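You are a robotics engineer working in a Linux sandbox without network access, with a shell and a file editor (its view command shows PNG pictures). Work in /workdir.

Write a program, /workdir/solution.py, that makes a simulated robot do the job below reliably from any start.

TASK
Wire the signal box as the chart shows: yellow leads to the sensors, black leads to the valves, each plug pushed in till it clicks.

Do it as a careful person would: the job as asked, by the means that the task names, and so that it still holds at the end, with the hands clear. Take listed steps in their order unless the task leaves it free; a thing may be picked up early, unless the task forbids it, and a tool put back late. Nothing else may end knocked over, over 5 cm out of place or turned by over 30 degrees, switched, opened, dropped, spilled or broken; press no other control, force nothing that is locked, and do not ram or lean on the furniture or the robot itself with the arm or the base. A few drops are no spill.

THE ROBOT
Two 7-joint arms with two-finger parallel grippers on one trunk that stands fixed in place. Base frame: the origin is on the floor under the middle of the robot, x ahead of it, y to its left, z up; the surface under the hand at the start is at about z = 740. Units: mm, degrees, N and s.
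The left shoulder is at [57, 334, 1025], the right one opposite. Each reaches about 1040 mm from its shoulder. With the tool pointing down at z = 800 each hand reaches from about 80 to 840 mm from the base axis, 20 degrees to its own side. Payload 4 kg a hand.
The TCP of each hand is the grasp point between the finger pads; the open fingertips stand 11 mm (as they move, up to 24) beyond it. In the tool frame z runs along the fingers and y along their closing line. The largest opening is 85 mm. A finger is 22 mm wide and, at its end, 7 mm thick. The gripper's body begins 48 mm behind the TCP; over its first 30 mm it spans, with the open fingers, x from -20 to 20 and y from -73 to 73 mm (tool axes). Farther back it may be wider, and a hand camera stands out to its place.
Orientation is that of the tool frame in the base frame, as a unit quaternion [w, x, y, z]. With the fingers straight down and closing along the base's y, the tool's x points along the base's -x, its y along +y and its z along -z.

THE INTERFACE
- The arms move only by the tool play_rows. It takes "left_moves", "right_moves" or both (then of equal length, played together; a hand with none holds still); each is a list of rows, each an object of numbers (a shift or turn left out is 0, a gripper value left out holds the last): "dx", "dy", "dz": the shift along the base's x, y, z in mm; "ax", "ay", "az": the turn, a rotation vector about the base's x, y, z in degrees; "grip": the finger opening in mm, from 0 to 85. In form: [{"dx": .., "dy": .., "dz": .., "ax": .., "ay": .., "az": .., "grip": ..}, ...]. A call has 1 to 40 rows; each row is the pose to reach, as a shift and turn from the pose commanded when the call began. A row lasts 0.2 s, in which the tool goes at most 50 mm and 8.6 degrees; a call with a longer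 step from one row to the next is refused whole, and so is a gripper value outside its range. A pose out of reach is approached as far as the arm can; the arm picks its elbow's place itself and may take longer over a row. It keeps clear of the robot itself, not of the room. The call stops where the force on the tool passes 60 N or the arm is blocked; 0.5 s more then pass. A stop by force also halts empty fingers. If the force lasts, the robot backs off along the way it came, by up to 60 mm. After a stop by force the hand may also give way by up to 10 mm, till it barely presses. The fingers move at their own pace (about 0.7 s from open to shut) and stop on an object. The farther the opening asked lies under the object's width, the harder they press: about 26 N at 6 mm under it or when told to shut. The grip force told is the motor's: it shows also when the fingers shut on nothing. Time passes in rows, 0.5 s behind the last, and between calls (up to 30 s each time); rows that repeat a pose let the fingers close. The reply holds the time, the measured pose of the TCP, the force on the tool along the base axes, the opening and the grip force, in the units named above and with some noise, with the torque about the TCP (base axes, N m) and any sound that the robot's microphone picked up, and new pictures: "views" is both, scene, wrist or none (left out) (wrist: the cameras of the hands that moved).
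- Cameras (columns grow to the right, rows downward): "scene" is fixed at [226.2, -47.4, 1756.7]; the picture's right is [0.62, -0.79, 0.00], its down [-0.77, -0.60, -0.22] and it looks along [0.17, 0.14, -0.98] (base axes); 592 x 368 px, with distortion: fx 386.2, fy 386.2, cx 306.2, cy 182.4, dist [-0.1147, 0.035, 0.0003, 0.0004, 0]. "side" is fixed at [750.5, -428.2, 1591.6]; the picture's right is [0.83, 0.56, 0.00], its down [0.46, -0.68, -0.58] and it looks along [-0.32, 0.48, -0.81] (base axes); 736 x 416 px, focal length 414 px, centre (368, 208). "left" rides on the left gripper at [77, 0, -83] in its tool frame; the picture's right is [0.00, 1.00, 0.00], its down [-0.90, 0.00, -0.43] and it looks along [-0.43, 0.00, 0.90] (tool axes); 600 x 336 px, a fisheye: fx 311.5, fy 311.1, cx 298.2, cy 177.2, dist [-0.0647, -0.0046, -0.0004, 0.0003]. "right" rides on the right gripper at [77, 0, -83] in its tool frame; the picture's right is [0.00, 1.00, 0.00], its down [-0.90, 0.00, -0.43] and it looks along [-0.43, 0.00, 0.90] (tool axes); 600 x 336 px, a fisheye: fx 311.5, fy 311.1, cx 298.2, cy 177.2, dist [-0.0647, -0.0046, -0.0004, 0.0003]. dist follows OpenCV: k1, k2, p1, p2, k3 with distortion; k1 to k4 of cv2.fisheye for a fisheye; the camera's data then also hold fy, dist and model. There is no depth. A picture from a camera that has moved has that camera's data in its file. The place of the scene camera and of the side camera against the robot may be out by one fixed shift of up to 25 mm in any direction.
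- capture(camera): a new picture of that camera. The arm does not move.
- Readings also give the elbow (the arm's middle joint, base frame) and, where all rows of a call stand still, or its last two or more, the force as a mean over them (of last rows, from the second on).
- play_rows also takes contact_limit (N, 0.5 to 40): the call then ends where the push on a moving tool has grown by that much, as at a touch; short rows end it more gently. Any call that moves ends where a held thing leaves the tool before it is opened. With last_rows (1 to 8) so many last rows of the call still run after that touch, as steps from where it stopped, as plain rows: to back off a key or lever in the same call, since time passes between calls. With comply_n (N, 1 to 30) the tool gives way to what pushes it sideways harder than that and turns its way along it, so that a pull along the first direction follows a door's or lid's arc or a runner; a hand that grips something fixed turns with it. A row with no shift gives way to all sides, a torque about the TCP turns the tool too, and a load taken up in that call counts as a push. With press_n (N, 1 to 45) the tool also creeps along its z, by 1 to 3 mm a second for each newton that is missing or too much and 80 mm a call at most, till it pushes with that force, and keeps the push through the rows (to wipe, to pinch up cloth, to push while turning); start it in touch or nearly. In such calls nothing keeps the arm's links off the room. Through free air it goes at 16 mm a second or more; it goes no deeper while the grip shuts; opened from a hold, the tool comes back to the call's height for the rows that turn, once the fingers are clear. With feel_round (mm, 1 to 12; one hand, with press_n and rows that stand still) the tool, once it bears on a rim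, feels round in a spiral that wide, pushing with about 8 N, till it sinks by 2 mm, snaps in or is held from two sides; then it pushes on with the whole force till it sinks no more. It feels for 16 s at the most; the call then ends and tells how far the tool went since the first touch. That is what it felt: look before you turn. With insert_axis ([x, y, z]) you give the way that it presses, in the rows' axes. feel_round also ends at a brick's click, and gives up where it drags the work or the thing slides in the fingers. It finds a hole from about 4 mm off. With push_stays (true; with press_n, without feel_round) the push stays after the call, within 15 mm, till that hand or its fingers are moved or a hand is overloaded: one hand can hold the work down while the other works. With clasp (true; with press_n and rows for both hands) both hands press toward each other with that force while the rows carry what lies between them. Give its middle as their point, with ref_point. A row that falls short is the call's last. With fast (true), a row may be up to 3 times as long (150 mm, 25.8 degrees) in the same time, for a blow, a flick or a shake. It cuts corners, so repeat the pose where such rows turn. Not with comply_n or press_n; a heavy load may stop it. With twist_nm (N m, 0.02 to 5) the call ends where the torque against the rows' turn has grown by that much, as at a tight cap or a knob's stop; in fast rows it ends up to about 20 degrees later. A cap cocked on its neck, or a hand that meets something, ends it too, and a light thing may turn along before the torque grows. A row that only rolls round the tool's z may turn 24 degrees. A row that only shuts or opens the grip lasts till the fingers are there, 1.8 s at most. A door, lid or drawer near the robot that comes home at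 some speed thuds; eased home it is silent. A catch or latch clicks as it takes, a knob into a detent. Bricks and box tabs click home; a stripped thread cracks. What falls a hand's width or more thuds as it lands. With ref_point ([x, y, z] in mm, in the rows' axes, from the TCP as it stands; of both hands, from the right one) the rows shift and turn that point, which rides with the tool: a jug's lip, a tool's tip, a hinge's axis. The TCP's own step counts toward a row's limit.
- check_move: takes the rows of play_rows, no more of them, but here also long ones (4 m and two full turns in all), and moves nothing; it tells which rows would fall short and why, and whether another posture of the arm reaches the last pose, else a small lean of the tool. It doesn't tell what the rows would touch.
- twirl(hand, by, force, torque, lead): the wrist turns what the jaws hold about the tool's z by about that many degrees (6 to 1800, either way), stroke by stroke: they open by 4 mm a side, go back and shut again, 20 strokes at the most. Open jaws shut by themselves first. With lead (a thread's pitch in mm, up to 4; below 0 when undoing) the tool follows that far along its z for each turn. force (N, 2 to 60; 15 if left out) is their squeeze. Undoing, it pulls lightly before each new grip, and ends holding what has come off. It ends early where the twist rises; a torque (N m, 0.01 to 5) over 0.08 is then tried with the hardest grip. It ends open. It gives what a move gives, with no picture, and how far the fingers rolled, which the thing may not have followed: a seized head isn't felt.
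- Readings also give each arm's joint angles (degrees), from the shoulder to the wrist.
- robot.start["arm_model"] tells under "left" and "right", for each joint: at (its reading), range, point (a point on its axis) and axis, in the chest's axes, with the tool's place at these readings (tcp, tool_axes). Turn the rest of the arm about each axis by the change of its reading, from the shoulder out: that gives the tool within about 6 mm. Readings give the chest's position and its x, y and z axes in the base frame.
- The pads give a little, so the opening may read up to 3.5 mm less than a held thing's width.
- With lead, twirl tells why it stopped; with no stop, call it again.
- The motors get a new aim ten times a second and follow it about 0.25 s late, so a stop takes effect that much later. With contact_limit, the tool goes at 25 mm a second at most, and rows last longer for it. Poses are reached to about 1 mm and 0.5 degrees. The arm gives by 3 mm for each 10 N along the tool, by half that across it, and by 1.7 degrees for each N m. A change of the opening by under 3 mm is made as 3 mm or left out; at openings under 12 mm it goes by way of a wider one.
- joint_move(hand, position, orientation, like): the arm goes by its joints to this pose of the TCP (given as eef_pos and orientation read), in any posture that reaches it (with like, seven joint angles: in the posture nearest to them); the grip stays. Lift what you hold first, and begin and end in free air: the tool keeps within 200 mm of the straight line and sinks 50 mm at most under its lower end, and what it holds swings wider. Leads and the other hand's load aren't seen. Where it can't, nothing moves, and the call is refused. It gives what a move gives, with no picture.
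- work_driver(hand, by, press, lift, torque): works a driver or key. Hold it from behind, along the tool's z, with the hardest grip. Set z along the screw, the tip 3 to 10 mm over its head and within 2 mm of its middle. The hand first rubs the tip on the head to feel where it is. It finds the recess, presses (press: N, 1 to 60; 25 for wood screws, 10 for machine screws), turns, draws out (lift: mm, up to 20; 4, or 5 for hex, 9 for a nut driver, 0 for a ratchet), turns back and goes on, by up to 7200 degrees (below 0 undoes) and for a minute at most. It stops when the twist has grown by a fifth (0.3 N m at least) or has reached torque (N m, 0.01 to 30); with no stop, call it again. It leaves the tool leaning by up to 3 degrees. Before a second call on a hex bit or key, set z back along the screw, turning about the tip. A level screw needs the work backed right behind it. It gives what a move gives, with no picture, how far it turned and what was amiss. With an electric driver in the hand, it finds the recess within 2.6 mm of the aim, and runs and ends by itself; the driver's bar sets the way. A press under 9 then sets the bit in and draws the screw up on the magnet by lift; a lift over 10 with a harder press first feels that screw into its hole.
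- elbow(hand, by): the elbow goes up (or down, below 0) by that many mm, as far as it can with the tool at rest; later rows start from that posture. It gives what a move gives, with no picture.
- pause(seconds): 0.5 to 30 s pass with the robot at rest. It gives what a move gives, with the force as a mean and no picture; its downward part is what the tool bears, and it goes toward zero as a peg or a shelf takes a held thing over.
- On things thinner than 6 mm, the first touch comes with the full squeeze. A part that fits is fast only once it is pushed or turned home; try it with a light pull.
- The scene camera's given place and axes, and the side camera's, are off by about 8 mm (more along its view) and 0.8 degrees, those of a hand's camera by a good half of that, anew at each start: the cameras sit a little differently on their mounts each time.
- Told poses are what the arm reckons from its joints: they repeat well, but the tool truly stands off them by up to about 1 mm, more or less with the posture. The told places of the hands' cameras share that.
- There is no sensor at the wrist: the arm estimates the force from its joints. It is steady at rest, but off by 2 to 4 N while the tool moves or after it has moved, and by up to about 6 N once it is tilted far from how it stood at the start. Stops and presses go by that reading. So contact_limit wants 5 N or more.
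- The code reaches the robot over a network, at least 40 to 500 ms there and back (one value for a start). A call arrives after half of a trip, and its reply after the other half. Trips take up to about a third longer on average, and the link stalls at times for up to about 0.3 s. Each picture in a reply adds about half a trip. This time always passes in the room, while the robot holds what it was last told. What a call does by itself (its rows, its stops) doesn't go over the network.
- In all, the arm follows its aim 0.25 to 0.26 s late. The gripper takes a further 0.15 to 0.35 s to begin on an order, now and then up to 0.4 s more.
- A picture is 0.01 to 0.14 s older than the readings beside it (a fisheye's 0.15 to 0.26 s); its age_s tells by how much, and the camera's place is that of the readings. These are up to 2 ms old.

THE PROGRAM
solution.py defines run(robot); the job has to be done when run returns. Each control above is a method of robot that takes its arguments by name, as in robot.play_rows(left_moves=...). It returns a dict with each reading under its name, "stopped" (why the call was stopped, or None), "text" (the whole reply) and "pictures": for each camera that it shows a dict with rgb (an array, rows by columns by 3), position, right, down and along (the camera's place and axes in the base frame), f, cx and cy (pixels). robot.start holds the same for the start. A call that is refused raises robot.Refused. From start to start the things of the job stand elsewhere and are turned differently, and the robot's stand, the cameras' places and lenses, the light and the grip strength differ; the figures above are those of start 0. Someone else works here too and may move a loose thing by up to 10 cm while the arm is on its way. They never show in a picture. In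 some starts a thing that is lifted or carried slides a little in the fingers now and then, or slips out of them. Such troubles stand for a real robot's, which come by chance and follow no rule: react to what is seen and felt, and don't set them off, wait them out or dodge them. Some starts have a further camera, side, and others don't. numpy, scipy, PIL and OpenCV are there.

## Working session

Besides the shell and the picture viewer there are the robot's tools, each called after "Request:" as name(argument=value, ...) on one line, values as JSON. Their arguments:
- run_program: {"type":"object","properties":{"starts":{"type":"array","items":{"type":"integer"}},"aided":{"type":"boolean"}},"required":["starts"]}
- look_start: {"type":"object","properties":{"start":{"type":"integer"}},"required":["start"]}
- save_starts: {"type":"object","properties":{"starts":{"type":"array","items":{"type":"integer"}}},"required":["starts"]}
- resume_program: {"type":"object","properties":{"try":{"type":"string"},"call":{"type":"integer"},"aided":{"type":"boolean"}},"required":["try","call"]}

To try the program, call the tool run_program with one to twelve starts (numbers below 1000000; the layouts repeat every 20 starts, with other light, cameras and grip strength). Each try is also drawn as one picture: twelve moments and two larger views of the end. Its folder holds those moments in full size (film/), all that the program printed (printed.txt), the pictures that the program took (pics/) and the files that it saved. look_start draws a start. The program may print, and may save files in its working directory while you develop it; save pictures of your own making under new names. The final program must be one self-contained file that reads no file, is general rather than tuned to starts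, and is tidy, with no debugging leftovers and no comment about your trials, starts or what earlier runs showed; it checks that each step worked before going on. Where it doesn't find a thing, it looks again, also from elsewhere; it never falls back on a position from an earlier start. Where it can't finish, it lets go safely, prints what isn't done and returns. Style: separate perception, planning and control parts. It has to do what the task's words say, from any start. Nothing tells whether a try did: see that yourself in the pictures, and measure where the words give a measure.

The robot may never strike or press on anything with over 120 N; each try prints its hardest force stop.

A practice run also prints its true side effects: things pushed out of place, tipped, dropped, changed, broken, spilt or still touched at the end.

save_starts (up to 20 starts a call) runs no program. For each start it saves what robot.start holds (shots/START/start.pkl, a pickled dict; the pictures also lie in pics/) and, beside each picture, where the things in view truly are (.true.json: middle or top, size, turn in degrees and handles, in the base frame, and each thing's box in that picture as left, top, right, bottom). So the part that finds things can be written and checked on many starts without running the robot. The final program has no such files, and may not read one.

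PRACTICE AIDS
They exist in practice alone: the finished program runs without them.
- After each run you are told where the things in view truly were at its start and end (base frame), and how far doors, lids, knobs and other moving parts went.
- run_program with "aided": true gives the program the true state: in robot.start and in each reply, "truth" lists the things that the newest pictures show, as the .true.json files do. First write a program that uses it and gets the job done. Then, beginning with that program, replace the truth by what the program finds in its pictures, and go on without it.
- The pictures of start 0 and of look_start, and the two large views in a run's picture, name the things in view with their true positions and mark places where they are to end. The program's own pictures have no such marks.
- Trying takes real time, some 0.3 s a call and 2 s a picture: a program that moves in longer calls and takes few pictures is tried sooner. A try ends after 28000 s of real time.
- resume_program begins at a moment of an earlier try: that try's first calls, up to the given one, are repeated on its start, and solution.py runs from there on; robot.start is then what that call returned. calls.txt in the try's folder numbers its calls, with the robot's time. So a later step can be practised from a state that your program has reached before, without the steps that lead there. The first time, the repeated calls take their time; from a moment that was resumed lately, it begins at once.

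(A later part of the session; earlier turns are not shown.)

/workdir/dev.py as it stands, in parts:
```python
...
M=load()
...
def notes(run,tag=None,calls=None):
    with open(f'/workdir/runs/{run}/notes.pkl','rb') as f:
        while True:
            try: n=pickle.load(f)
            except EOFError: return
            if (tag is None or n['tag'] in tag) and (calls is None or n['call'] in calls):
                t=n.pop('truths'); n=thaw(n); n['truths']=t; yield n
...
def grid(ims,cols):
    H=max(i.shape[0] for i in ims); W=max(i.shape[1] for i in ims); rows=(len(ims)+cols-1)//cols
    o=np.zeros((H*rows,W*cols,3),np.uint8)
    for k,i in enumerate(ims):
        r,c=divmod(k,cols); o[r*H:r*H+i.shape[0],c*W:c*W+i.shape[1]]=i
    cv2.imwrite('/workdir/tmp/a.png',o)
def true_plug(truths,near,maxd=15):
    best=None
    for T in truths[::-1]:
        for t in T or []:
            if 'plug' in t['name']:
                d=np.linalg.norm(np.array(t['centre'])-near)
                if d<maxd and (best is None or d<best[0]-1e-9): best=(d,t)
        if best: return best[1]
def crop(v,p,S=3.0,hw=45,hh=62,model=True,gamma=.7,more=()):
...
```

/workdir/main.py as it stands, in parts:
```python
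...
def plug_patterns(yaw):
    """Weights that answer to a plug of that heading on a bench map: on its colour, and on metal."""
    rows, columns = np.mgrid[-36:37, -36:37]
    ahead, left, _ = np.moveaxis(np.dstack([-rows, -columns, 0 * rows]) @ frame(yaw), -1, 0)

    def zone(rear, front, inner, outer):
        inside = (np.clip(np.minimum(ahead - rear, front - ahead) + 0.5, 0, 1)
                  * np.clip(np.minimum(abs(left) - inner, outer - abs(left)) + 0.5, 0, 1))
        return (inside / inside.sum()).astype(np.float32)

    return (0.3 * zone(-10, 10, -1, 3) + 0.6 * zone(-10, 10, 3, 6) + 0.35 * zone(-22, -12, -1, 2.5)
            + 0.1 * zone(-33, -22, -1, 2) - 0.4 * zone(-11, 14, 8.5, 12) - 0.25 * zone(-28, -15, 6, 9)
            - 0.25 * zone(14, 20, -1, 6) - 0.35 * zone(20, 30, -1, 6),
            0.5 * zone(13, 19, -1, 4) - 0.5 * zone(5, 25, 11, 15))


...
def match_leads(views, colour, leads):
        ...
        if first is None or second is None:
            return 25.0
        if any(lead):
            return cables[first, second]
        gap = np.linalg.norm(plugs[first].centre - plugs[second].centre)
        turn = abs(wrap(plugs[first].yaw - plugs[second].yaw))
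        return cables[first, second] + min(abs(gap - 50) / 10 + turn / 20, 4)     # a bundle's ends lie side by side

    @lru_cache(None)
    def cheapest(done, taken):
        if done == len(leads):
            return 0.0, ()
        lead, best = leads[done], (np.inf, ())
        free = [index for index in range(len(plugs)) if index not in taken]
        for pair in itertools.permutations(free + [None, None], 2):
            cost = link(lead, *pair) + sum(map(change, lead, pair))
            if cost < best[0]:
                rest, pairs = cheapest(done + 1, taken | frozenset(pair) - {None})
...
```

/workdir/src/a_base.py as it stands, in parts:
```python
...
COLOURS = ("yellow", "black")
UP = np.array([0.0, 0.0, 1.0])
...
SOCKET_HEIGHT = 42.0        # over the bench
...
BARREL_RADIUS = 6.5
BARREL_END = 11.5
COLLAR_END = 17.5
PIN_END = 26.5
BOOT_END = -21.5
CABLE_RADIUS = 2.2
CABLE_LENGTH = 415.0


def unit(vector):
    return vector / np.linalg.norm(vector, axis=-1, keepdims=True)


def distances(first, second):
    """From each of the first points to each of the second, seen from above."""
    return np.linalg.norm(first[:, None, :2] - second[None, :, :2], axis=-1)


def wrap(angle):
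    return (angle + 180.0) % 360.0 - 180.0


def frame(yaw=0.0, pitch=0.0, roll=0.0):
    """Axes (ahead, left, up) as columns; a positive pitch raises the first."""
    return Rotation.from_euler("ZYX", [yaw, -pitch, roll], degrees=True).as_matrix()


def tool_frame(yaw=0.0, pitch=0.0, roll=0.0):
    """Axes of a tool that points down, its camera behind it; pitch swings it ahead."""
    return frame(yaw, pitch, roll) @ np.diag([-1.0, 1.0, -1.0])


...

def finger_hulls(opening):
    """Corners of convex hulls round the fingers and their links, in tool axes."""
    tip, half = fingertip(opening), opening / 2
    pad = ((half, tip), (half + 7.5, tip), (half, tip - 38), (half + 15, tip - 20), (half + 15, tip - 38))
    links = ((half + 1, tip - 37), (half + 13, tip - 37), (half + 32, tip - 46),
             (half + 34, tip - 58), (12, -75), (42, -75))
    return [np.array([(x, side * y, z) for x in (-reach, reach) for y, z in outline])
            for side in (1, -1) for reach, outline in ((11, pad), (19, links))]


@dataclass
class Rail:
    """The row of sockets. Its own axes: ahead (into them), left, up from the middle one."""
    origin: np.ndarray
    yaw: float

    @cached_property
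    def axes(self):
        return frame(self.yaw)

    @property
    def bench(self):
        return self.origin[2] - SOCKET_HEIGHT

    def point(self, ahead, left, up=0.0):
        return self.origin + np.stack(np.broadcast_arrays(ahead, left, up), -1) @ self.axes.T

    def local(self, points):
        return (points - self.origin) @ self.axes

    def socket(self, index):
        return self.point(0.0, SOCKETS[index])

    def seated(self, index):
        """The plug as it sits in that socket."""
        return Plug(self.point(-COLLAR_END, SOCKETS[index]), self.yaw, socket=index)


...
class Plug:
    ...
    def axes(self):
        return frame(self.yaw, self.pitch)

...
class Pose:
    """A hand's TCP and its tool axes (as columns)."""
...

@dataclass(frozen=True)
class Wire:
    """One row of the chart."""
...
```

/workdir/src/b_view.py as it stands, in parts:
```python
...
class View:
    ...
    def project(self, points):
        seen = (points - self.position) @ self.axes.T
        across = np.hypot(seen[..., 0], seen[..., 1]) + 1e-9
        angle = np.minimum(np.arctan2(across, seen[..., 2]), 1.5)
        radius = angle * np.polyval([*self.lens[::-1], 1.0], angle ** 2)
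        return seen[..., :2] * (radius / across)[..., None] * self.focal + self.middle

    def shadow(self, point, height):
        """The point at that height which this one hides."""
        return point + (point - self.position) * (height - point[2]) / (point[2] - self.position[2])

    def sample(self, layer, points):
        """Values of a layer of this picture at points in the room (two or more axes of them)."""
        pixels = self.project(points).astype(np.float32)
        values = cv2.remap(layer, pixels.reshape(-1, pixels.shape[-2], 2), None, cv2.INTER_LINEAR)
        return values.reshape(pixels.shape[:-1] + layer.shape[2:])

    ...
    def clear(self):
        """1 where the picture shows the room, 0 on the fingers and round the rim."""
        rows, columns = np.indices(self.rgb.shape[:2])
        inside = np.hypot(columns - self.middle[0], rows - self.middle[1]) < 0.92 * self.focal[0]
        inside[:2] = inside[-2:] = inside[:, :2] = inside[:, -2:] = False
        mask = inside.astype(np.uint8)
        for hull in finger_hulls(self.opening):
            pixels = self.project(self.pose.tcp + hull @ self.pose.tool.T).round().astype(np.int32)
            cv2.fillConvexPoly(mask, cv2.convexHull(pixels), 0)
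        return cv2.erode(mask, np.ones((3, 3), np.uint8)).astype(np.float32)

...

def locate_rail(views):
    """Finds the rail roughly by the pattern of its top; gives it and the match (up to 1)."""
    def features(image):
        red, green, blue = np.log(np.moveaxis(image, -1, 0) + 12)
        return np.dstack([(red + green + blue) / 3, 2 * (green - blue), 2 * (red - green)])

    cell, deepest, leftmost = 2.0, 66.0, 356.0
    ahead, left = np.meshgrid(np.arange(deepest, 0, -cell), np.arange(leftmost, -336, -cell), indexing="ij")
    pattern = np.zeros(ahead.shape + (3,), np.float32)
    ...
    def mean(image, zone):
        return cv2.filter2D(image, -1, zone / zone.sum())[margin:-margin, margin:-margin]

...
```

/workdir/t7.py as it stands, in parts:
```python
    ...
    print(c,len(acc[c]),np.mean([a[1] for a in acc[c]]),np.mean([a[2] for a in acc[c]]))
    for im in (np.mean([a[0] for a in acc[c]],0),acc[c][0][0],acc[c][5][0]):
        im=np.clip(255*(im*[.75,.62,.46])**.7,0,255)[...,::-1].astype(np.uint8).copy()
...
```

View /workdir/tmp/a.png

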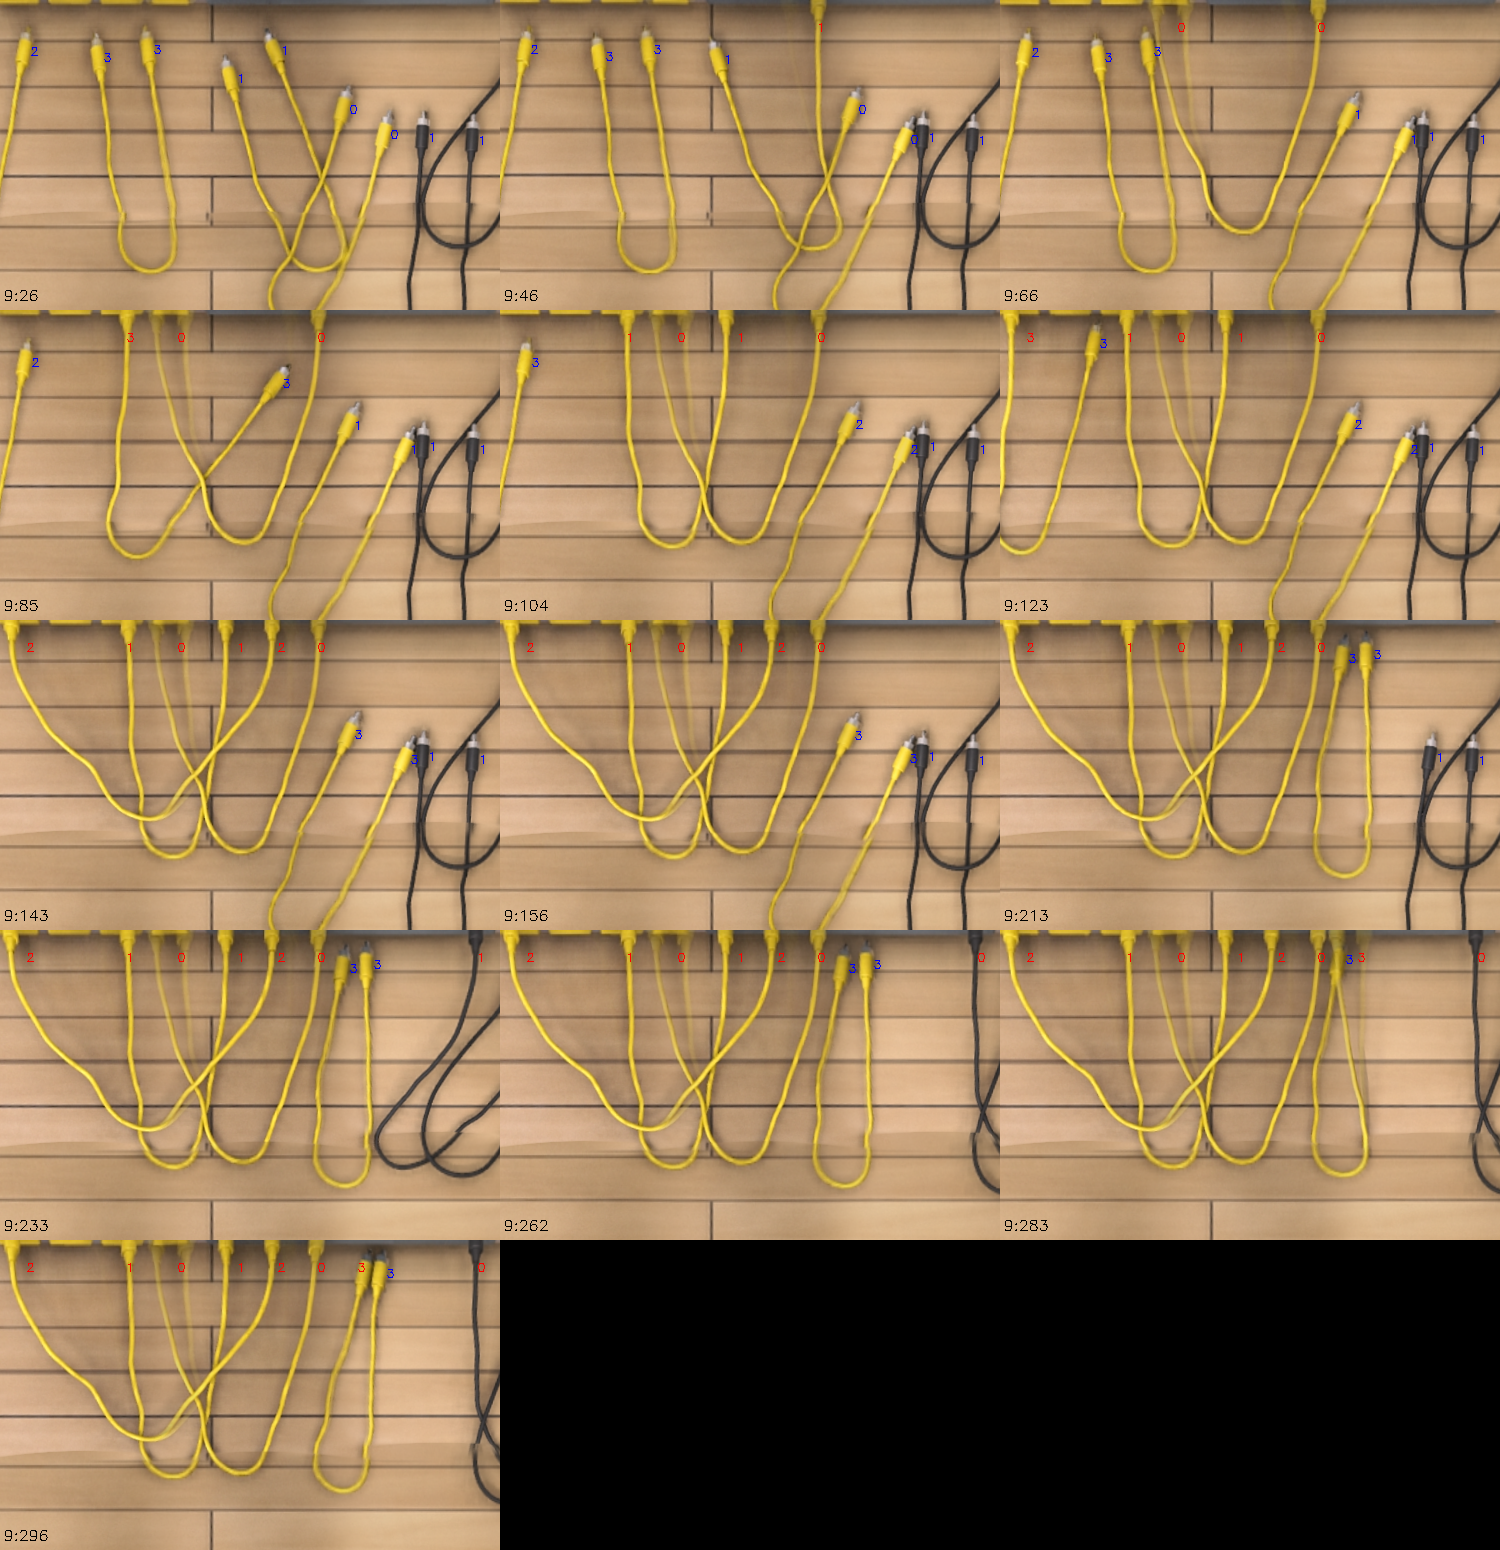

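```bash
cd /workdir; sed -i 's/acc\[c\]\[5\]\[0\]/acc[c][3][0]/' t7.py; python t7.py
```

```text
yellow 46 -1.0602347192699377 0.4322985701948506
black 4 -0.184178080468052 0.44102965638600694
```

View /workdir/tmp/a.png

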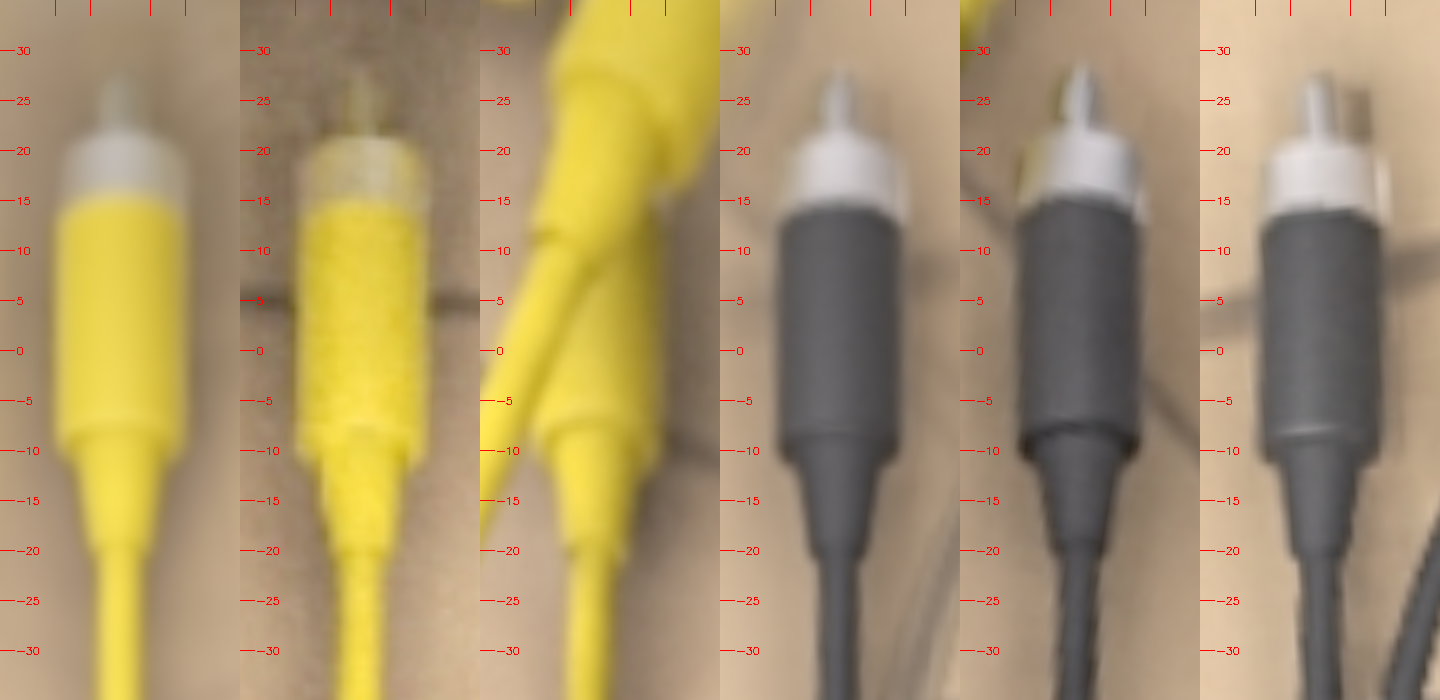

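```bash
cd /workdir; cp -r src src_v1; python - <<'EOF'
import re
a=open('src/a_base.py').read()
a=a.replace('''BARREL_END = 11.5
COLLAR_END = 17.5
PIN_END = 26.5
BOOT_END = -21.5
CABLE_RADIUS = 2.2
CABLE_LENGTH = 415.0
''','''BARREL_END = 11.3
COLLAR_END = 17.5
PIN_END = 26.5
BOOT_END = -21.5
PLUG_SHAPE = ((BOOT_END, -11.4, -BARREL_END, COLLAR_END, 17.6, PIN_END), (3.0, 4.5, 6.5, 6.2, 1.8, 1.8))
CABLE_RADIUS = 2.2
CABLE_LENGTH = 415.0

FINGER_HALF_WIDTH = 11.0
''')
a=a.replace('''    return Rotation.from_euler("ZYX", [yaw, -pitch, roll], degrees=True).as_matrix()
''','''    (cy, cp, cr), (sy, sp, sr) = np.cos(np.radians([yaw, pitch, roll])), np.sin(np.radians([yaw, pitch, roll]))
    return np.array([[cy * cp, -sy * cr - cy * sp * sr, sy * sr - cy * sp * cr],
                     [sy * cp, cy * cr - sy * sp * sr, -cy * sr - sy * sp * cr],
                     [sp, cp * sr, cp * cr]])


def bearing(vector):
    return np.degrees(np.arctan2(vector[1], vector[0]))
''')
a=a.replace('''    return frame(yaw, pitch, roll) @ np.diag([-1.0, 1.0, -1.0])''','''    return frame(yaw, pitch, roll) * [-1.0, 1.0, -1.0]''')
a=a.replace('''def finger_hulls(opening):''','''@lru_cache(None)
def finger_hulls(opening):''')
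a=a.replace('''for reach, outline in ((11, pad), (19, links))]''','''for reach, outline in ((FINGER_HALF_WIDTH, pad), (19, links))]''')
i=a.index('@dataclass\nclass Hold:'); j=a.index('@dataclass(frozen=True)\nclass Wire')
a=a[:i]+'''@dataclass
class Hold:
    """How a plug sits in a hand: its centre in tool axes, and the tool's pitch against it."""
    centre: np.ndarray
    pitch: float

    def pose(self, plug, roll=0.0):
        """The hand's pose that brings the held plug there, rolled about the plug's axis."""
        tool = frame(plug.yaw, plug.pitch, roll) @ tool_frame(pitch=self.pitch)
        return Pose(plug.centre - tool @ self.centre, tool)


@dataclass(eq=False)
class Lead:
    """Two plugs, and where their cable lies from the first to the second."""
    colour: str
    plugs: tuple
    cable: np.ndarray
    doubt: float = 0.0

    def cable_from(self, plug):
        return self.cable if plug is self.plugs[0] else self.cable[::-1]


'''+a[j:]
open('src/a_base.py','w').write(a)
EOF
cat > src/d_leads.py <<'EOF'
class BenchMap:
    """A part of the bench from above, a cell to the mm, as some views show it."""
    STRIDE = 8      # cells between those whose pixels are worked out in full

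    def __init__(self, views, about=None, radius=None):
        self.views, self.rail = views, views[0].rail
        self.corner, self.shape = np.array([0.0, 520.0]), (420, 1040)
        if about is not None:
            self.corner, self.shape = self.rail.local(about)[:2].round() + radius, (2 * radius, 2 * radius)

    def cell(self, points):
        return self.corner - self.rail.local(points)[..., :2]

    def point(self, cells, height, rail=None):
        return (rail or self.rail).point(*np.moveaxis(self.corner - cells, -1, 0), height - SOCKET_HEIGHT)

    def read(self, layer, points, outside=0.0):
        return ndimage.map_coordinates(layer, np.moveaxis(self.cell(points), -1, 0), order=1, cval=outside)

    def lookup(self, view, height):
        """For each cell at that height: its pixel, how finely it is seen, and whether bench lies behind it."""
        rows, columns = self.shape
        cells = np.mgrid[:rows + self.STRIDE:self.STRIDE, :columns + self.STRIDE:self.STRIDE]
        plane = self.point(np.moveaxis(cells, 0, -1), height, view.rail)
        rays = view.position - plane
        behind = view.rail.local(view.shadow(plane, view.rail.bench))[..., 0]
        coarse = np.dstack([view.project(plane), 200 * rays[..., 2] / (rays ** 2).sum(-1), behind])
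        fine = cv2.warpAffine(coarse.astype(np.float32), self.STRIDE * np.eye(2, 3), (columns, rows))
        return fine[..., :2].copy(), fine[..., 2], fine[..., 3] < -2

    def blend(self, tint, height, favourite=None):
        """That tint at that height, each cell from the views that see it best; NaN where none does."""
        total, weights = 0.0, np.float32(1e-12)
        for view in self.views:
            pixels, fineness, on_bench = self.lookup(view, height)
            weight = cv2.remap(view.sharp, pixels, None, cv2.INTER_LINEAR) * fineness ** 8
            weight *= 1e3 if view is favourite else 1
            total = total + weight * on_bench * cv2.remap(view.tints[tint], pixels, None, cv2.INTER_LINEAR)
            weights = weights + weight
        return np.where(weights > 1e-6, total / weights, np.float32(np.nan))

    def clutter(self, plug, cable):
        """How high other things stand on each cell, besides this plug and this cable.

        A place in the air is taken if it has a lead's colour in every view that can see it.
        """
        stations = np.arange(BOOT_END, PIN_END)
        balls = np.vstack([plug.point(stations), cable])
        radii = np.r_[np.interp(stations, *PLUG_SHAPE), np.full(len(cable), CABLE_RADIUS + 0.4)] + 1.2
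        layers = []
        for view in self.views:
            usable = view.clear.copy()
            scales = view.focal[0] / np.linalg.norm(balls - view.position, axis=1)
            for pixel, radius in zip(16 * view.project(balls), 16 * radii * scales):
                cv2.circle(usable, pixel.astype(int).tolist(), int(radius), 0, -1, shift=4)
            disc = cv2.getStructuringElement(cv2.MORPH_ELLIPSE, (int(1.4 * scales[0]) * 2 + 1,) * 2)
            layers.append(np.dstack([np.maximum(cv2.morphologyEx(view.tints[colour], cv2.MORPH_OPEN, disc),
                                                view.tints["metal"]) for colour in COLOURS] + [usable]))
        top = np.zeros(self.shape, np.float32)
        for height in np.arange(CABLE_RADIUS, SOCKET_HEIGHT, 4.5):
            least, witnesses = np.ones(self.shape + (2,), np.float32), 0
            for view, layer in zip(self.views, layers):
                pixels, _, on_bench = self.lookup(view, height)
                seen = cv2.remap(layer, pixels, None, cv2.INTER_LINEAR)
                usable = on_bench & (seen[..., 2] > 0.5)
                least[usable] = np.minimum(least, seen[..., :2])[usable]
                witnesses = witnesses + usable
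            top[(least.max(-1) > 0.55) & (witnesses > (height > CABLE_RADIUS))] = height
        return top


@lru_cache(None)
def plug_patterns(yaw):
    """Weights that answer to a plug of that heading on a bench map: on its colour, and on metal."""
    rows, columns = np.mgrid[-34:35, -34:35]
    ahead, left, _ = np.moveaxis(np.dstack([-rows, -columns, 0 * rows]) @ frame(yaw), -1, 0)

    def zone(rear, front, inner, outer):
        inside = (np.clip(np.minimum(ahead - rear, front - ahead) + 0.5, 0, 1)
                  * np.clip(np.minimum(abs(left) - inner, outer - abs(left)) + 0.5, 0, 1))
        return (inside / inside.sum()).astype(np.float32)

    return np.array([0.3 * zone(-10, 10, -1, 3) + 0.6 * zone(-10, 10, 3, 6) + 0.35 * zone(-22, -12, -1, 2.5)
                     + 0.1 * zone(-33, -22, -1, 2) - 0.4 * zone(-11, 14, 8.5, 12) - 0.25 * zone(-28, -15, 6, 9)
                     - 0.25 * zone(14, 20, -1, 6) - 0.35 * zone(20, 30, -1, 6),
                     0.5 * zone(13, 19, -1, 4) - 0.5 * zone(5, 25, 11, 15)])


def find_plugs(bench, colour):
    """The plugs of that colour that lie on a bench map, the plainest first."""
    layers = np.nan_to_num([bench.blend(tint, BARREL_RADIUS) for tint in (colour, "metal")])
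    blobs = cv2.blur(layers[0], (9, 9)) - 0.6 * cv2.blur(layers[0], (35, 35))
    cells = np.argwhere(blobs > max(0.25, np.partition(blobs.ravel(), -5000)[-5000]))
    yaws = np.arange(-180, 180, 6)
    patterns = np.array([plug_patterns(yaw) for yaw in yaws])
    margin = patterns.shape[-1] // 2
    windows = np.lib.stride_tricks.sliding_window_view(np.pad(layers, ((0, 0),) + ((margin, margin),) * 2),
                                                       patterns.shape[1:])[0]
    answers = np.vstack([np.tensordot(windows[tuple(part.T)], patterns, ((1, 2, 3),) * 2)
                         for part in np.array_split(cells, 10)])
    scores, plugs, spine = answers.max(1), [], np.arange(-15, 16, 3)
    for index in np.argsort(-scores)[:(scores > 0.75).sum()]:
        plug = Plug(bench.point(cells[index], BARREL_RADIUS), yaws[answers[index].argmax()] + bench.rail.yaw,
                    score=scores[index])
        if all(distances(plug.point(spine), other.point(spine)).min() > 8 for other in plugs):
            plugs.append(plug)
    return plugs


def trace_cable(tint, start, heading, tails):
    """Follows a cable from a cell of a map for its whole length.

    tails holds (cell, heading into the plug, length of cable) for the plugs that it may end in.
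    Gives for each the cost of the best smooth path to it, and that path.
    """
    step, kept = 5.0, 2000
    miss = np.where(np.isnan(tint), 0.4, 1 - np.clip(cv2.GaussianBlur(np.nan_to_num(tint), (0, 0), 1.1) / 0.6, 0, 1))
    turns = np.radians([-28, -18, -10, -4, 0, 4, 10, 18, 28])
    bend = 1.2 * np.abs(turns) + 3 * turns ** 2
    places, angles, costs = np.array([start]), np.array([heading]), np.zeros(1)
    history, ends = [], [(np.inf, 0, 0)] * len(tails)
    for count in range(1, int((max(length for _, _, length in tails) + 50) / step)):
        parents = np.repeat(np.arange(len(costs)), len(turns))
        angles = (angles[:, None] + turns).ravel()
        stride = step * np.c_[np.cos(angles), np.sin(angles)]
        places = places[parents] + stride
        costs = (costs[:, None] + bend).ravel()
        for probe in (places, places - stride / 2):
            costs += 0.5 * ndimage.map_coordinates(miss, probe.T, order=1, cval=1.0)
        order = np.argsort(costs)[:4 * kept]
        state = (places[order] / 1.5).round() @ [1e6, 1e3] + (np.degrees(angles[order]) % 360 / 8).round()
        order = order[np.sort(np.unique(state, return_index=True)[1])[:kept]]
        places, angles, costs = places[order], angles[order], costs[order]
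        history.append((places, parents[order]))
        for index, (cell, into, length) in enumerate(tails):
            slack = abs(count * step - length)
            if slack <= 50:
                total = (costs + 0.3 * np.linalg.norm(places - cell, axis=1) + 4 * (1 - np.cos(angles - into))
                         + 0.2 * max(slack - 6, 0))
                ends[index] = min(ends[index], (total.min(), count, total.argmin()))
    results = []
    for cost, count, node in ends:
        path = []
        for places, parents in reversed(history[:count]):
            path.append(places[node])
            node = parents[node]
        results.append((cost, np.array([start] + path[::-1])))
    return results


def possible_leads(bench, colour, plugs):
    """The lead that each two of these plugs would make, by their indices; a doubt near 8 means that it is seen."""
    def heading(start, end):
        return np.arctan2(*(bench.cell(end) - bench.cell(start))[::-1])

    leads, common = {}, bench.blend(colour, CABLE_RADIUS)
    for first, plug in enumerate(plugs):
        tint, boot, centre, length = common, plug.point(BOOT_END), plug.centre, CABLE_LENGTH
        if plug.socket is not None:
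            # Its cable starts in the air, so one camera alone has to say where that is seen.
            view = min(bench.views, key=lambda view: np.linalg.norm(view.position - plug.point(-170)))
            tint = bench.blend(colour, CABLE_RADIUS, favourite=view)
            boot, centre = (view.shadow(point, view.rail.bench + CABLE_RADIUS) for point in (boot, centre))
            length += (boot - plug.point(BOOT_END)) @ plug.axes[:, 0] - 6
        others = {index: other for index, other in enumerate(plugs) if other is not plug and other.socket is None}
        if not others:
            continue
        tails = [(bench.cell(other.point(BOOT_END)), heading(other.point(BOOT_END), other.centre), length)
                 for other in others.values()]
        for second, (cost, path) in zip(others, trace_cable(tint, bench.cell(boot), heading(centre, boot), tails)):
            key = min(first, second), max(first, second)
            if key not in leads or cost < leads[key].doubt:
                leads[key] = Lead(colour, (plug, plugs[second]), bench.point(path, CABLE_RADIUS), cost)
    return leads


def surprise(lead, earlier):
    """How unlike any of the earlier leads this one lies; with none, how unlike a fresh one (0 to 14)."""
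    if not earlier:
        first, second = lead.plugs
        return min(abs(np.linalg.norm(first.centre - second.centre) - 50) / 10 + abs(wrap(first.yaw - second.yaw)) / 20, 4)
    moved = np.array([[np.linalg.norm((new.centre - old.centre)[:2]) for new, old in zip(lead.plugs, plugs)]
                      for other in earlier for plugs in (other.plugs, other.plugs[::-1])])
    return (3 * np.minimum(moved / 10, 1) + 4 * np.minimum(moved / 80, 1)).sum(1).min()


def find_leads(views, colour, anchors, loose, earlier):
    """The leads that hang on these seated plugs, and that many more with both plugs loose, as far as seen."""
    bench = BenchMap(views)
    plugs = anchors + find_plugs(bench, colour)[:len(anchors) + 2 * loose + 2]
    leads = possible_leads(bench, colour, plugs)
    costs = {key: min(lead.doubt, 25) + surprise(lead, earlier) + sum(20 * max(1.25 - plug.score, 0)
                                                                       for plug in lead.plugs if plug.socket is None)
             for key, lead in leads.items()}

    @lru_cache(None)
    def cheapest(done, taken):
        if done == len(anchors) + loose:
            return 0.0, ()
        best, keys = cheapest(done + 1, taken)
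        best += 42.0
        for key, cost in costs.items():
            if (key[0] == done if done < len(anchors) else key[0] >= len(anchors)) and not taken & set(key):
                rest, others = cheapest(done + 1, taken | set(key))
                if cost + rest < best:
                    best, keys = cost + rest, (key,) + others
        return best, keys

    return [leads[key] for key in cheapest(0, frozenset())[1]]


def plug_edges(plug, view):
    """Points on the edge of a plug's coloured part as that camera sees it, and the way out at each."""
    along = plug.axes[:, 0]
    sight = unit(plug.centre - view.position)
    across = unit(np.cross(along, sight))
    near = np.cross(along, across)
    edges = []      # along, across, toward the camera; then the way out: along, across
    for side in (1, -1):
        edges += [(s, side * np.interp(s, *PLUG_SHAPE), 0, 0, side) for s in (*np.linspace(-9, 9, 7), -15, -17, -19)]
        edges += [(BARREL_END, side * t, np.sqrt(40 - t * t), 1, 0) for t in (0.7, 2.1, 3.5)]
        edges += [(-BARREL_END, side * 5.4, -3.0 * np.sign(sight @ along), -0.8, side * 0.6)]
    edges = np.array(edges)
    out = edges[:, 3:] @ np.array([along, across])
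    return plug.centre + edges[:, :3] @ np.array([along, across, near]), unit(out - np.outer(out @ sight, sight))


def edge_contrast(views, colour, plug):
    """How well the views show a plug's outline at that place (up to 1)."""
    contrasts = []
    for view in views:
        points, out = plug_edges(plug, view)
        contrasts.append(np.subtract(*view.sample(view.tints[colour], np.array([points - 1.2 * out, points + 1.2 * out]))))
    return np.mean(contrasts)


def fit_plug(views, colour, guess):
    """Fits a plug that lies on the bench to close views of it, taken one after the other.

    Gives it as it lay in the last view, scored by its edge contrast, and how far it rolled from view to view.
    """
    plug, roll = guess, 0.0
    for search in (3.0, 2.0, 1.2):
        steps = np.arange(-search, search + 0.01, 0.1)[:, None]
        slopes, offsets, weights = [], [], []
        for age, view in enumerate(reversed(views)):
            then = replace(plug, centre=plug.point(0.0, -age * roll))
            points, out = plug_edges(then, view)
            drop = np.subtract(*(view.sample(view.shades[colour], points + (steps + gap)[..., None] * out)
                                 for gap in (-0.6, 0.6)))
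            drop *= np.exp(-0.5 * (steps / search) ** 2) ** 0.5
            crest = np.maximum(drop - 0.7 * drop.max(0), 0) + 1e-9
            offsets.append((crest * steps).sum(0) / crest.sum(0))
            weights.append(np.clip(drop.max(0) / 0.4, 0, 1) ** 2)
            way, lever = out @ plug.axes, np.radians((points - then.centre) @ plug.axes[:, 0])
            slopes.append(np.c_[way, lever[:, None] * way[:, 1:], -age * way[:, 1], np.ones(len(way))])
        slopes, offsets, weights = np.vstack(slopes), np.hstack(offsets), np.hstack(weights)
        rest = views[0].rail.bench + BARREL_RADIUS + 0.2 * abs(plug.pitch)
        usual = np.array([0, 0, rest - plug.centre[2], 0, -plug.pitch, -roll, 0])
        stiffness = 0.7 / np.array([10, 10, 0.6, 20, 2.5, 0.3, 0.5])
        change = optimize.least_squares(lambda x: np.r_[weights * (slopes @ x - offsets), stiffness * (x - usual)],
                                        np.zeros(7), loss="cauchy", f_scale=0.4).x
        plug = Plug(plug.point(*change[:3]), plug.yaw + change[3], plug.pitch + change[4])
        roll += change[5]
    return replace(plug, score=edge_contrast(views[-1:], colour, plug)), abs(roll)


def follow_cable(bench, colour, cable, plug):
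    """The first stretch of a cable, a point to the mm, moved to where close views now show it; and its tint."""
    stations = np.arange(0, 200.0)
    lengths = np.r_[0, np.linalg.norm(np.diff(cable, axis=0), axis=1).cumsum()]
    path = np.transpose([np.interp(stations, lengths, values) for values in cable.T])
    path += np.outer(1 - stations / 200, plug.point(BOOT_END) - path[0]) * [1, 1, 0]
    path[:, 2] = bench.rail.bench + np.interp(stations, (0, 45), (BARREL_RADIUS, CABLE_RADIUS))
    sideways = np.cross(UP, unit(ndimage.gaussian_filter1d(np.gradient(path, axis=0), 4, axis=0)))
    shifts = np.arange(-4, 4.1, 0.25)
    tint = np.nan_to_num(bench.blend(colour, CABLE_RADIUS + 1))
    seen = ndimage.gaussian_filter(bench.read(tint, path[:, None] + shifts[:, None] * sideways[:, None]), (5, 5))
    best = ndimage.gaussian_filter1d(shifts[(seen - 0.006 * shifts ** 2).argmax(1)], 3)
    path += best[:, None] * sideways
    return path, bench.read(tint, path)


def seating(views, colour, socket):
    """How far the plug in a socket stands out from home, or None if there is none."""
    def distance(view):
        return np.linalg.norm(view.position - view.rail.socket(socket))

    nearest, gaps = sorted(views, key=distance)[:2], np.arange(-2, 10.1, 0.5)
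    contrasts = [np.mean([edge_contrast([view], colour, Plug(view.rail.seated(socket).point(-gap), view.rail.yaw))
                          for view in nearest]) for gap in gaps]
    return gaps[np.argmax(contrasts)] if max(contrasts) > 0.3 else None
EOF
python - <<'EOF'
b=open('/workdir/src/b_view.py').read()
i=b.index('    @cached_property\n    def tints'); j=b.index('def locate_rail')
b=b[:i]+'''    @cached_property
    def shades(self):
        """How far each pixel looks like a yellow lead, a black lead or bare metal: 0 not, 1 surely."""
        red, green, blue = np.moveaxis(self.balanced, -1, 0)
        yellow = ((green - blue) - 0.8 * (red - green)) / (red + green + 0.1)
        size = int(14 * self.focal[0] / (self.position[2] - self.rail.bench)) * 2 + 1
        ground = cv2.morphologyEx(cv2.blur(red, (3, 3)), cv2.MORPH_CLOSE, np.ones((size, size), np.uint8))
        black = 1 - red / np.clip(ground, 0.55, 1.05)
        return {"yellow": (yellow - 0.03) / 0.3, "black": (black - 0.25) / 0.43,
                "metal": np.minimum((blue - red - 0.15) / 0.3, 1) * np.clip((blue - 0.55) / 0.35, 0, 1)}

    @cached_property
    def tints(self):
        return {name: np.clip(shade, 0, 1) for name, shade in self.shades.items()}


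'''+b[j:]
b=b.replace('''        return point + (point - self.position) * (height - point[2]) / (point[2] - self.position[2])''','''        return point + (point - self.position) * (height - point[..., 2:]) / (point[..., 2:] - self.position[2])''')
b=b.replace('''    def shadow(self, point, height):
        """The point at that height which this one hides."""''','''    def shadow(self, point, height):
        """The points at that height which these hide."""''')
b=b.replace("finger_hulls(self.opening)","finger_hulls(round(self.opening))")
open('/workdir/src/b_view.py','w').write(b)
EOF
cat > t5.py <<'EOF'
from dev import *
import time
E=[]
for r in ('008_start0','008_start4','008_start9'):
    last=None
    for n in notes(r,['close']):
        g=n['guess']; V=n['views']; t0=time.time()
        if last is not None and np.linalg.norm(g.centre-last)<3: continue
        last=g.centre
        b=M.BenchMap(V,g.centre,70); c=M.find_plugs(b,n['colour']); t1=time.time()
        if not c: print(r[-1],n['call'],'nothing'); continue
        q=min(c,key=lambda p:np.linalg.norm(p.centre-g.centre))
        p,roll=M.fit_plug(V,n['colour'],q); t2=time.time(); t=true_plug(n['truths'],p.centre)
        s='%s %3d %s moved %.0f pat %.2f sc %.2f roll %.1f z %.1f pitch %.1f'%(r[-1],n['call'],n['colour'][0],np.linalg.norm(q.centre-g.centre),q.score,p.score,roll,p.centre[2]-V[0].rail.bench,p.pitch)
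        if t:
            e=(p.point(2.5)-t['centre'])@M.frame(p.yaw); E.append([*e,(p.yaw-t['yaw']+180)%180-90])
            s+=' err %s tilt %s %s'%(np.round(E[-1],1),t.get('tilt'),t['foot_top_z'])
        print(s)
print(np.mean(E,0),np.std(E,0),t1-t0,t2-t1)
EOF
python t5.py
```

```text
0  29 y moved 0 pat 1.26 sc 0.85 roll 0.0 z 6.5 pitch -0.9 err [-0.4  1.2  0.9  0.6] tilt 90 [740.0, 753.0]
0  49 y moved 0 pat 1.22 sc 0.52 roll 0.0 z 7.8 pitch 0.5 err [1.1 0.2 1.  0.2] tilt 90 [739.0, 754.0]
0  77 y moved 1 pat 1.68 sc 0.90 roll 0.1 z 6.5 pitch -0.7 err [-0.   0.6 -0.2  0.2] tilt 90 [740.0, 753.0]
0  97 y moved 1 pat 1.64 sc 0.88 roll 0.1 z 6.5 pitch -0.8 err [-0.2  1.5 -0.1  1. ] tilt 90 [738.0, 755.0]
0 117 y moved 1 pat 1.74 sc 0.89 roll 0.1 z 6.4 pitch -0.2 err [-0.3  0.2  0.8  0.1] tilt 90 [740.0, 753.0]
0 137 y moved 2 pat 1.68 sc 0.86 roll 0.0 z 6.5 pitch -0.0 err [-1.3  0.6 -0.1 -0.6] tilt 90 [739.0, 754.0]
0 156 y moved 2 pat 1.59 sc 0.83 roll 0.1 z 6.9 pitch -2.0 err [-0.4  0.1  0.9  0.4] tilt 90 [740.0, 753.0]
0 176 y moved 2 pat 0.90 sc 0.26 roll 0.4 z 6.6 pitch -0.1 err [ -0.2   1.9   1.  -23.3] tilt 90 [739.0, 754.0]
0 191 y moved 1 pat 1.60 sc 0.82 roll 0.1 z 6.6 pitch -0.9 err [-0.3  1.2 -0.1  0.6] tilt 90 [740.0, 753.0]
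0 210 b moved 2 pat 1.62 sc 0.80 roll 0.2 z 6.4 pitch -0.6
0 230 b moved 1 pat 1.34 sc 0.36 roll 0.1 z 6.2 pitch -0.2
4  29 y moved 2 pat 1.66 sc 0.85 roll 0.1 z 6.4 pitch -0.7 err [-0.8 -0.1  0.7  0.5] tilt 90 [740.0, 753.0]
4  48 y moved 2 pat 1.33 sc 0.87 roll 0.1 z 7.6 pitch -3.1 err [-0.2  0.4  0.9  0.7] tilt 90 [739.0, 754.0]
4  73 b moved 2 pat 1.64 sc 0.69 roll 0.1 z 5.9 pitch -0.4
4  93 b moved 11 pat 0.79 sc 0.18 roll 0.0 z 6.4 pitch -0.3
4 100 b moved 10 pat 1.48 sc 0.35 roll 0.1 z 6.9 pitch -2.6
4 107 b moved 6 pat 1.46 sc 0.35 roll 1.2 z 6.6 pitch -0.5
4 139 b moved 2 pat 1.57 sc 0.64 roll 0.0 z 6.8 pitch -1.5
4 159 b moved 1 pat 1.54 sc 0.64 roll 0.1 z 6.8 pitch -0.5 err [ 0.1  1.2 -0.2  0.6] tilt 90 [740.0, 753.0]
9  29 y moved 1 pat 1.62 sc 0.87 roll 0.1 z 6.0 pitch -0.8 err [-0.5  0.1  0.2  0.9] tilt 90 [740.0, 753.0]
9  49 y moved 0 pat 1.61 sc 0.87 roll 0.1 z 6.6 pitch -1.3 err [-0.8  1.1 -0.6  0.5] tilt 90 [740.0, 753.0]
9  69 y moved 1 pat 1.56 sc 0.87 roll 0.0 z 7.1 pitch -3.3 err [-0.9  0.7  0.8 -0.2] tilt 90 [740.0, 753.0]
9  88 y moved 0 pat 1.67 sc 0.91 roll 0.1 z 7.5 pitch -6.5 err [-1.7  0.4  0.1  0.3] tilt 90 [739.0, 754.0]
9 107 y moved 0 pat 1.62 sc 0.90 roll 0.2 z 6.5 pitch -0.8 err [-1.4  0.7  0.3 -0.2] tilt 90 [740.0, 753.0]
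9 126 y moved 2 pat 1.29 sc 0.60 roll 0.1 z 7.2 pitch 12.0 err [5.1 0.9 0.6 0.8] tilt 90 [739.0, 754.0]
9 146 y moved 1 pat 1.65 sc 0.90 roll 0.0 z 6.9 pitch -2.4 err [0.1 0.4 1.1 0.2] tilt 90 [740.0, 753.0]
9 216 b moved 1 pat 1.62 sc 0.82 roll 0.1 z 6.4 pitch -0.6 err [ 0.3 -0.5  0.6  0.6] tilt 90 [740.0, 753.0]
9 236 b moved 1 pat 1.25 sc 0.36 roll 0.1 z 6.3 pitch 0.5 err [-0.8 -1.5  0.5 25.9] tilt 90 [739.0, 754.0]
9 265 y moved 2 pat 1.48 sc 0.86 roll 0.9 z 6.8 pitch -1.2 err [-0.7  0.3 -0.   0.8] tilt 90 [740.0, 753.0]
9 286 y moved 1 pat 1.21 sc 0.64 roll 0.0 z 7.6 pitch -4.7 err [-1.   1.   0.3 -0.7] tilt 90 [740.0, 753.0]
9 299 y moved 2 pat 1.27 sc 0.75 roll 0.0 z 7.0 pitch -2.3 err [-0.1 -0.   0.1  0.8] tilt 90 [740.0, 753.0]
9 423 y moved 1 pat 1.60 sc 0.77 roll 0.1 z 7.1 pitch -2.1 err [-0.8  1.6 -0.1  1.7] tilt 89 [738.0, 756.0]
9 442 b moved 2 pat 1.56 sc 0.58 roll 0.0 z 6.6 pitch -0.0
9 461 b moved 3 pat 1.25 sc 0.45 roll 0.0 z 6.5 pitch 0.2
[-0.24805617  0.55185986  0.37852297  0.49914772] [1.23826808 0.71176504 0.47233377 6.97827341] 0.16260480880737305 0.01210165023803711
```

```bash
cd /workdir; cat > t6.py <<'EOF'
from dev import *
assert np.allclose(M.frame(20,13,-40),Rot.from_euler("ZYX",[20,-13,-40],degrees=True).as_matrix())
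ims=[]
for a in sys.argv[1:]:
  r,cs=a.split(':')
  for n in notes(r,['close'],[int(c) for c in cs.split(',')]):
    g=n['guess']; V=n['views']
    c=M.find_plugs(M.BenchMap(V,g.centre,70),n['colour']); q=min(c,key=lambda p:np.linalg.norm(p.centre-g.centre))
    print([(round(float(p.score),2),round(p.yaw),np.round(p.centre-g.centre).tolist()) for p in c],round(g.yaw))
    p,roll=M.fit_plug(V,n['colour'],q)
    for v in V:
        im=crop(v,p,2.6,47,62); cv2.putText(im,r[-2:]+':%d'%n['call'],(3,15),0,.5,(0,0,255),1); ims.append(im)
grid(ims,6)
EOF
python t6.py 008_start9:88,126,236,461 008_start0:176,230 008_start4:93,100,107
```

```text
[(1.67, -36, [0.0, 0.0, 0.0])] -30
[(1.29, -12, [2.0, 0.0, 0.0])] -10
[(1.57, -36, [26.0, -26.0, 0.0]), (1.51, 6, [-46.0, -60.0, 0.0]), (1.49, -36, [56.0, 29.0, 0.0]), (1.25, -12, [-0.0, -1.0, 0.0]), (1.24, 12, [-54.0, -12.0, 0.0])] -10
[(1.25, 42, [2.0, 2.0, 0.0]), (1.13, -24, [61.0, -4.0, 0.0]), (0.89, 174, [-56.0, 20.0, 0.0]), (0.88, -24, [60.0, 53.0, 0.0])] 40
[(1.0, 0, [15.0, 11.0, 0.0]), (0.93, 174, [-59.0, 12.0, 0.0]), (0.9, -30, [-1.0, 2.0, 0.0])] -10
[(1.68, 6, [-5.0, 43.0, -0.0]), (1.43, 18, [10.0, 16.0, -0.0]), (1.34, 6, [0.0, -1.0, -0.0]), (0.92, 174, [-41.0, -2.0, -0.0])] 10
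[(1.46, 24, [36.0, 3.0, -0.0]), (1.0, -144, [-57.0, -59.0, -0.0]), (0.82, 54, [-29.0, -33.0, -0.0]), (0.79, -168, [1.0, -11.0, -0.0])] 10
[(1.48, 24, [8.0, 4.0, -0.0]), (1.19, 48, [47.0, 63.0, -0.0]), (1.16, -138, [-60.0, -43.0, -0.0]), (0.75, -126, [-22.0, -15.0, -0.0])] 20
[(1.46, 24, [4.0, 3.0, -0.0]), (1.21, 48, [43.0, 61.0, -0.0]), (1.16, -138, [-60.0, -41.0, -0.0]), (0.77, -126, [-26.0, -17.0, -0.0])] 20
```

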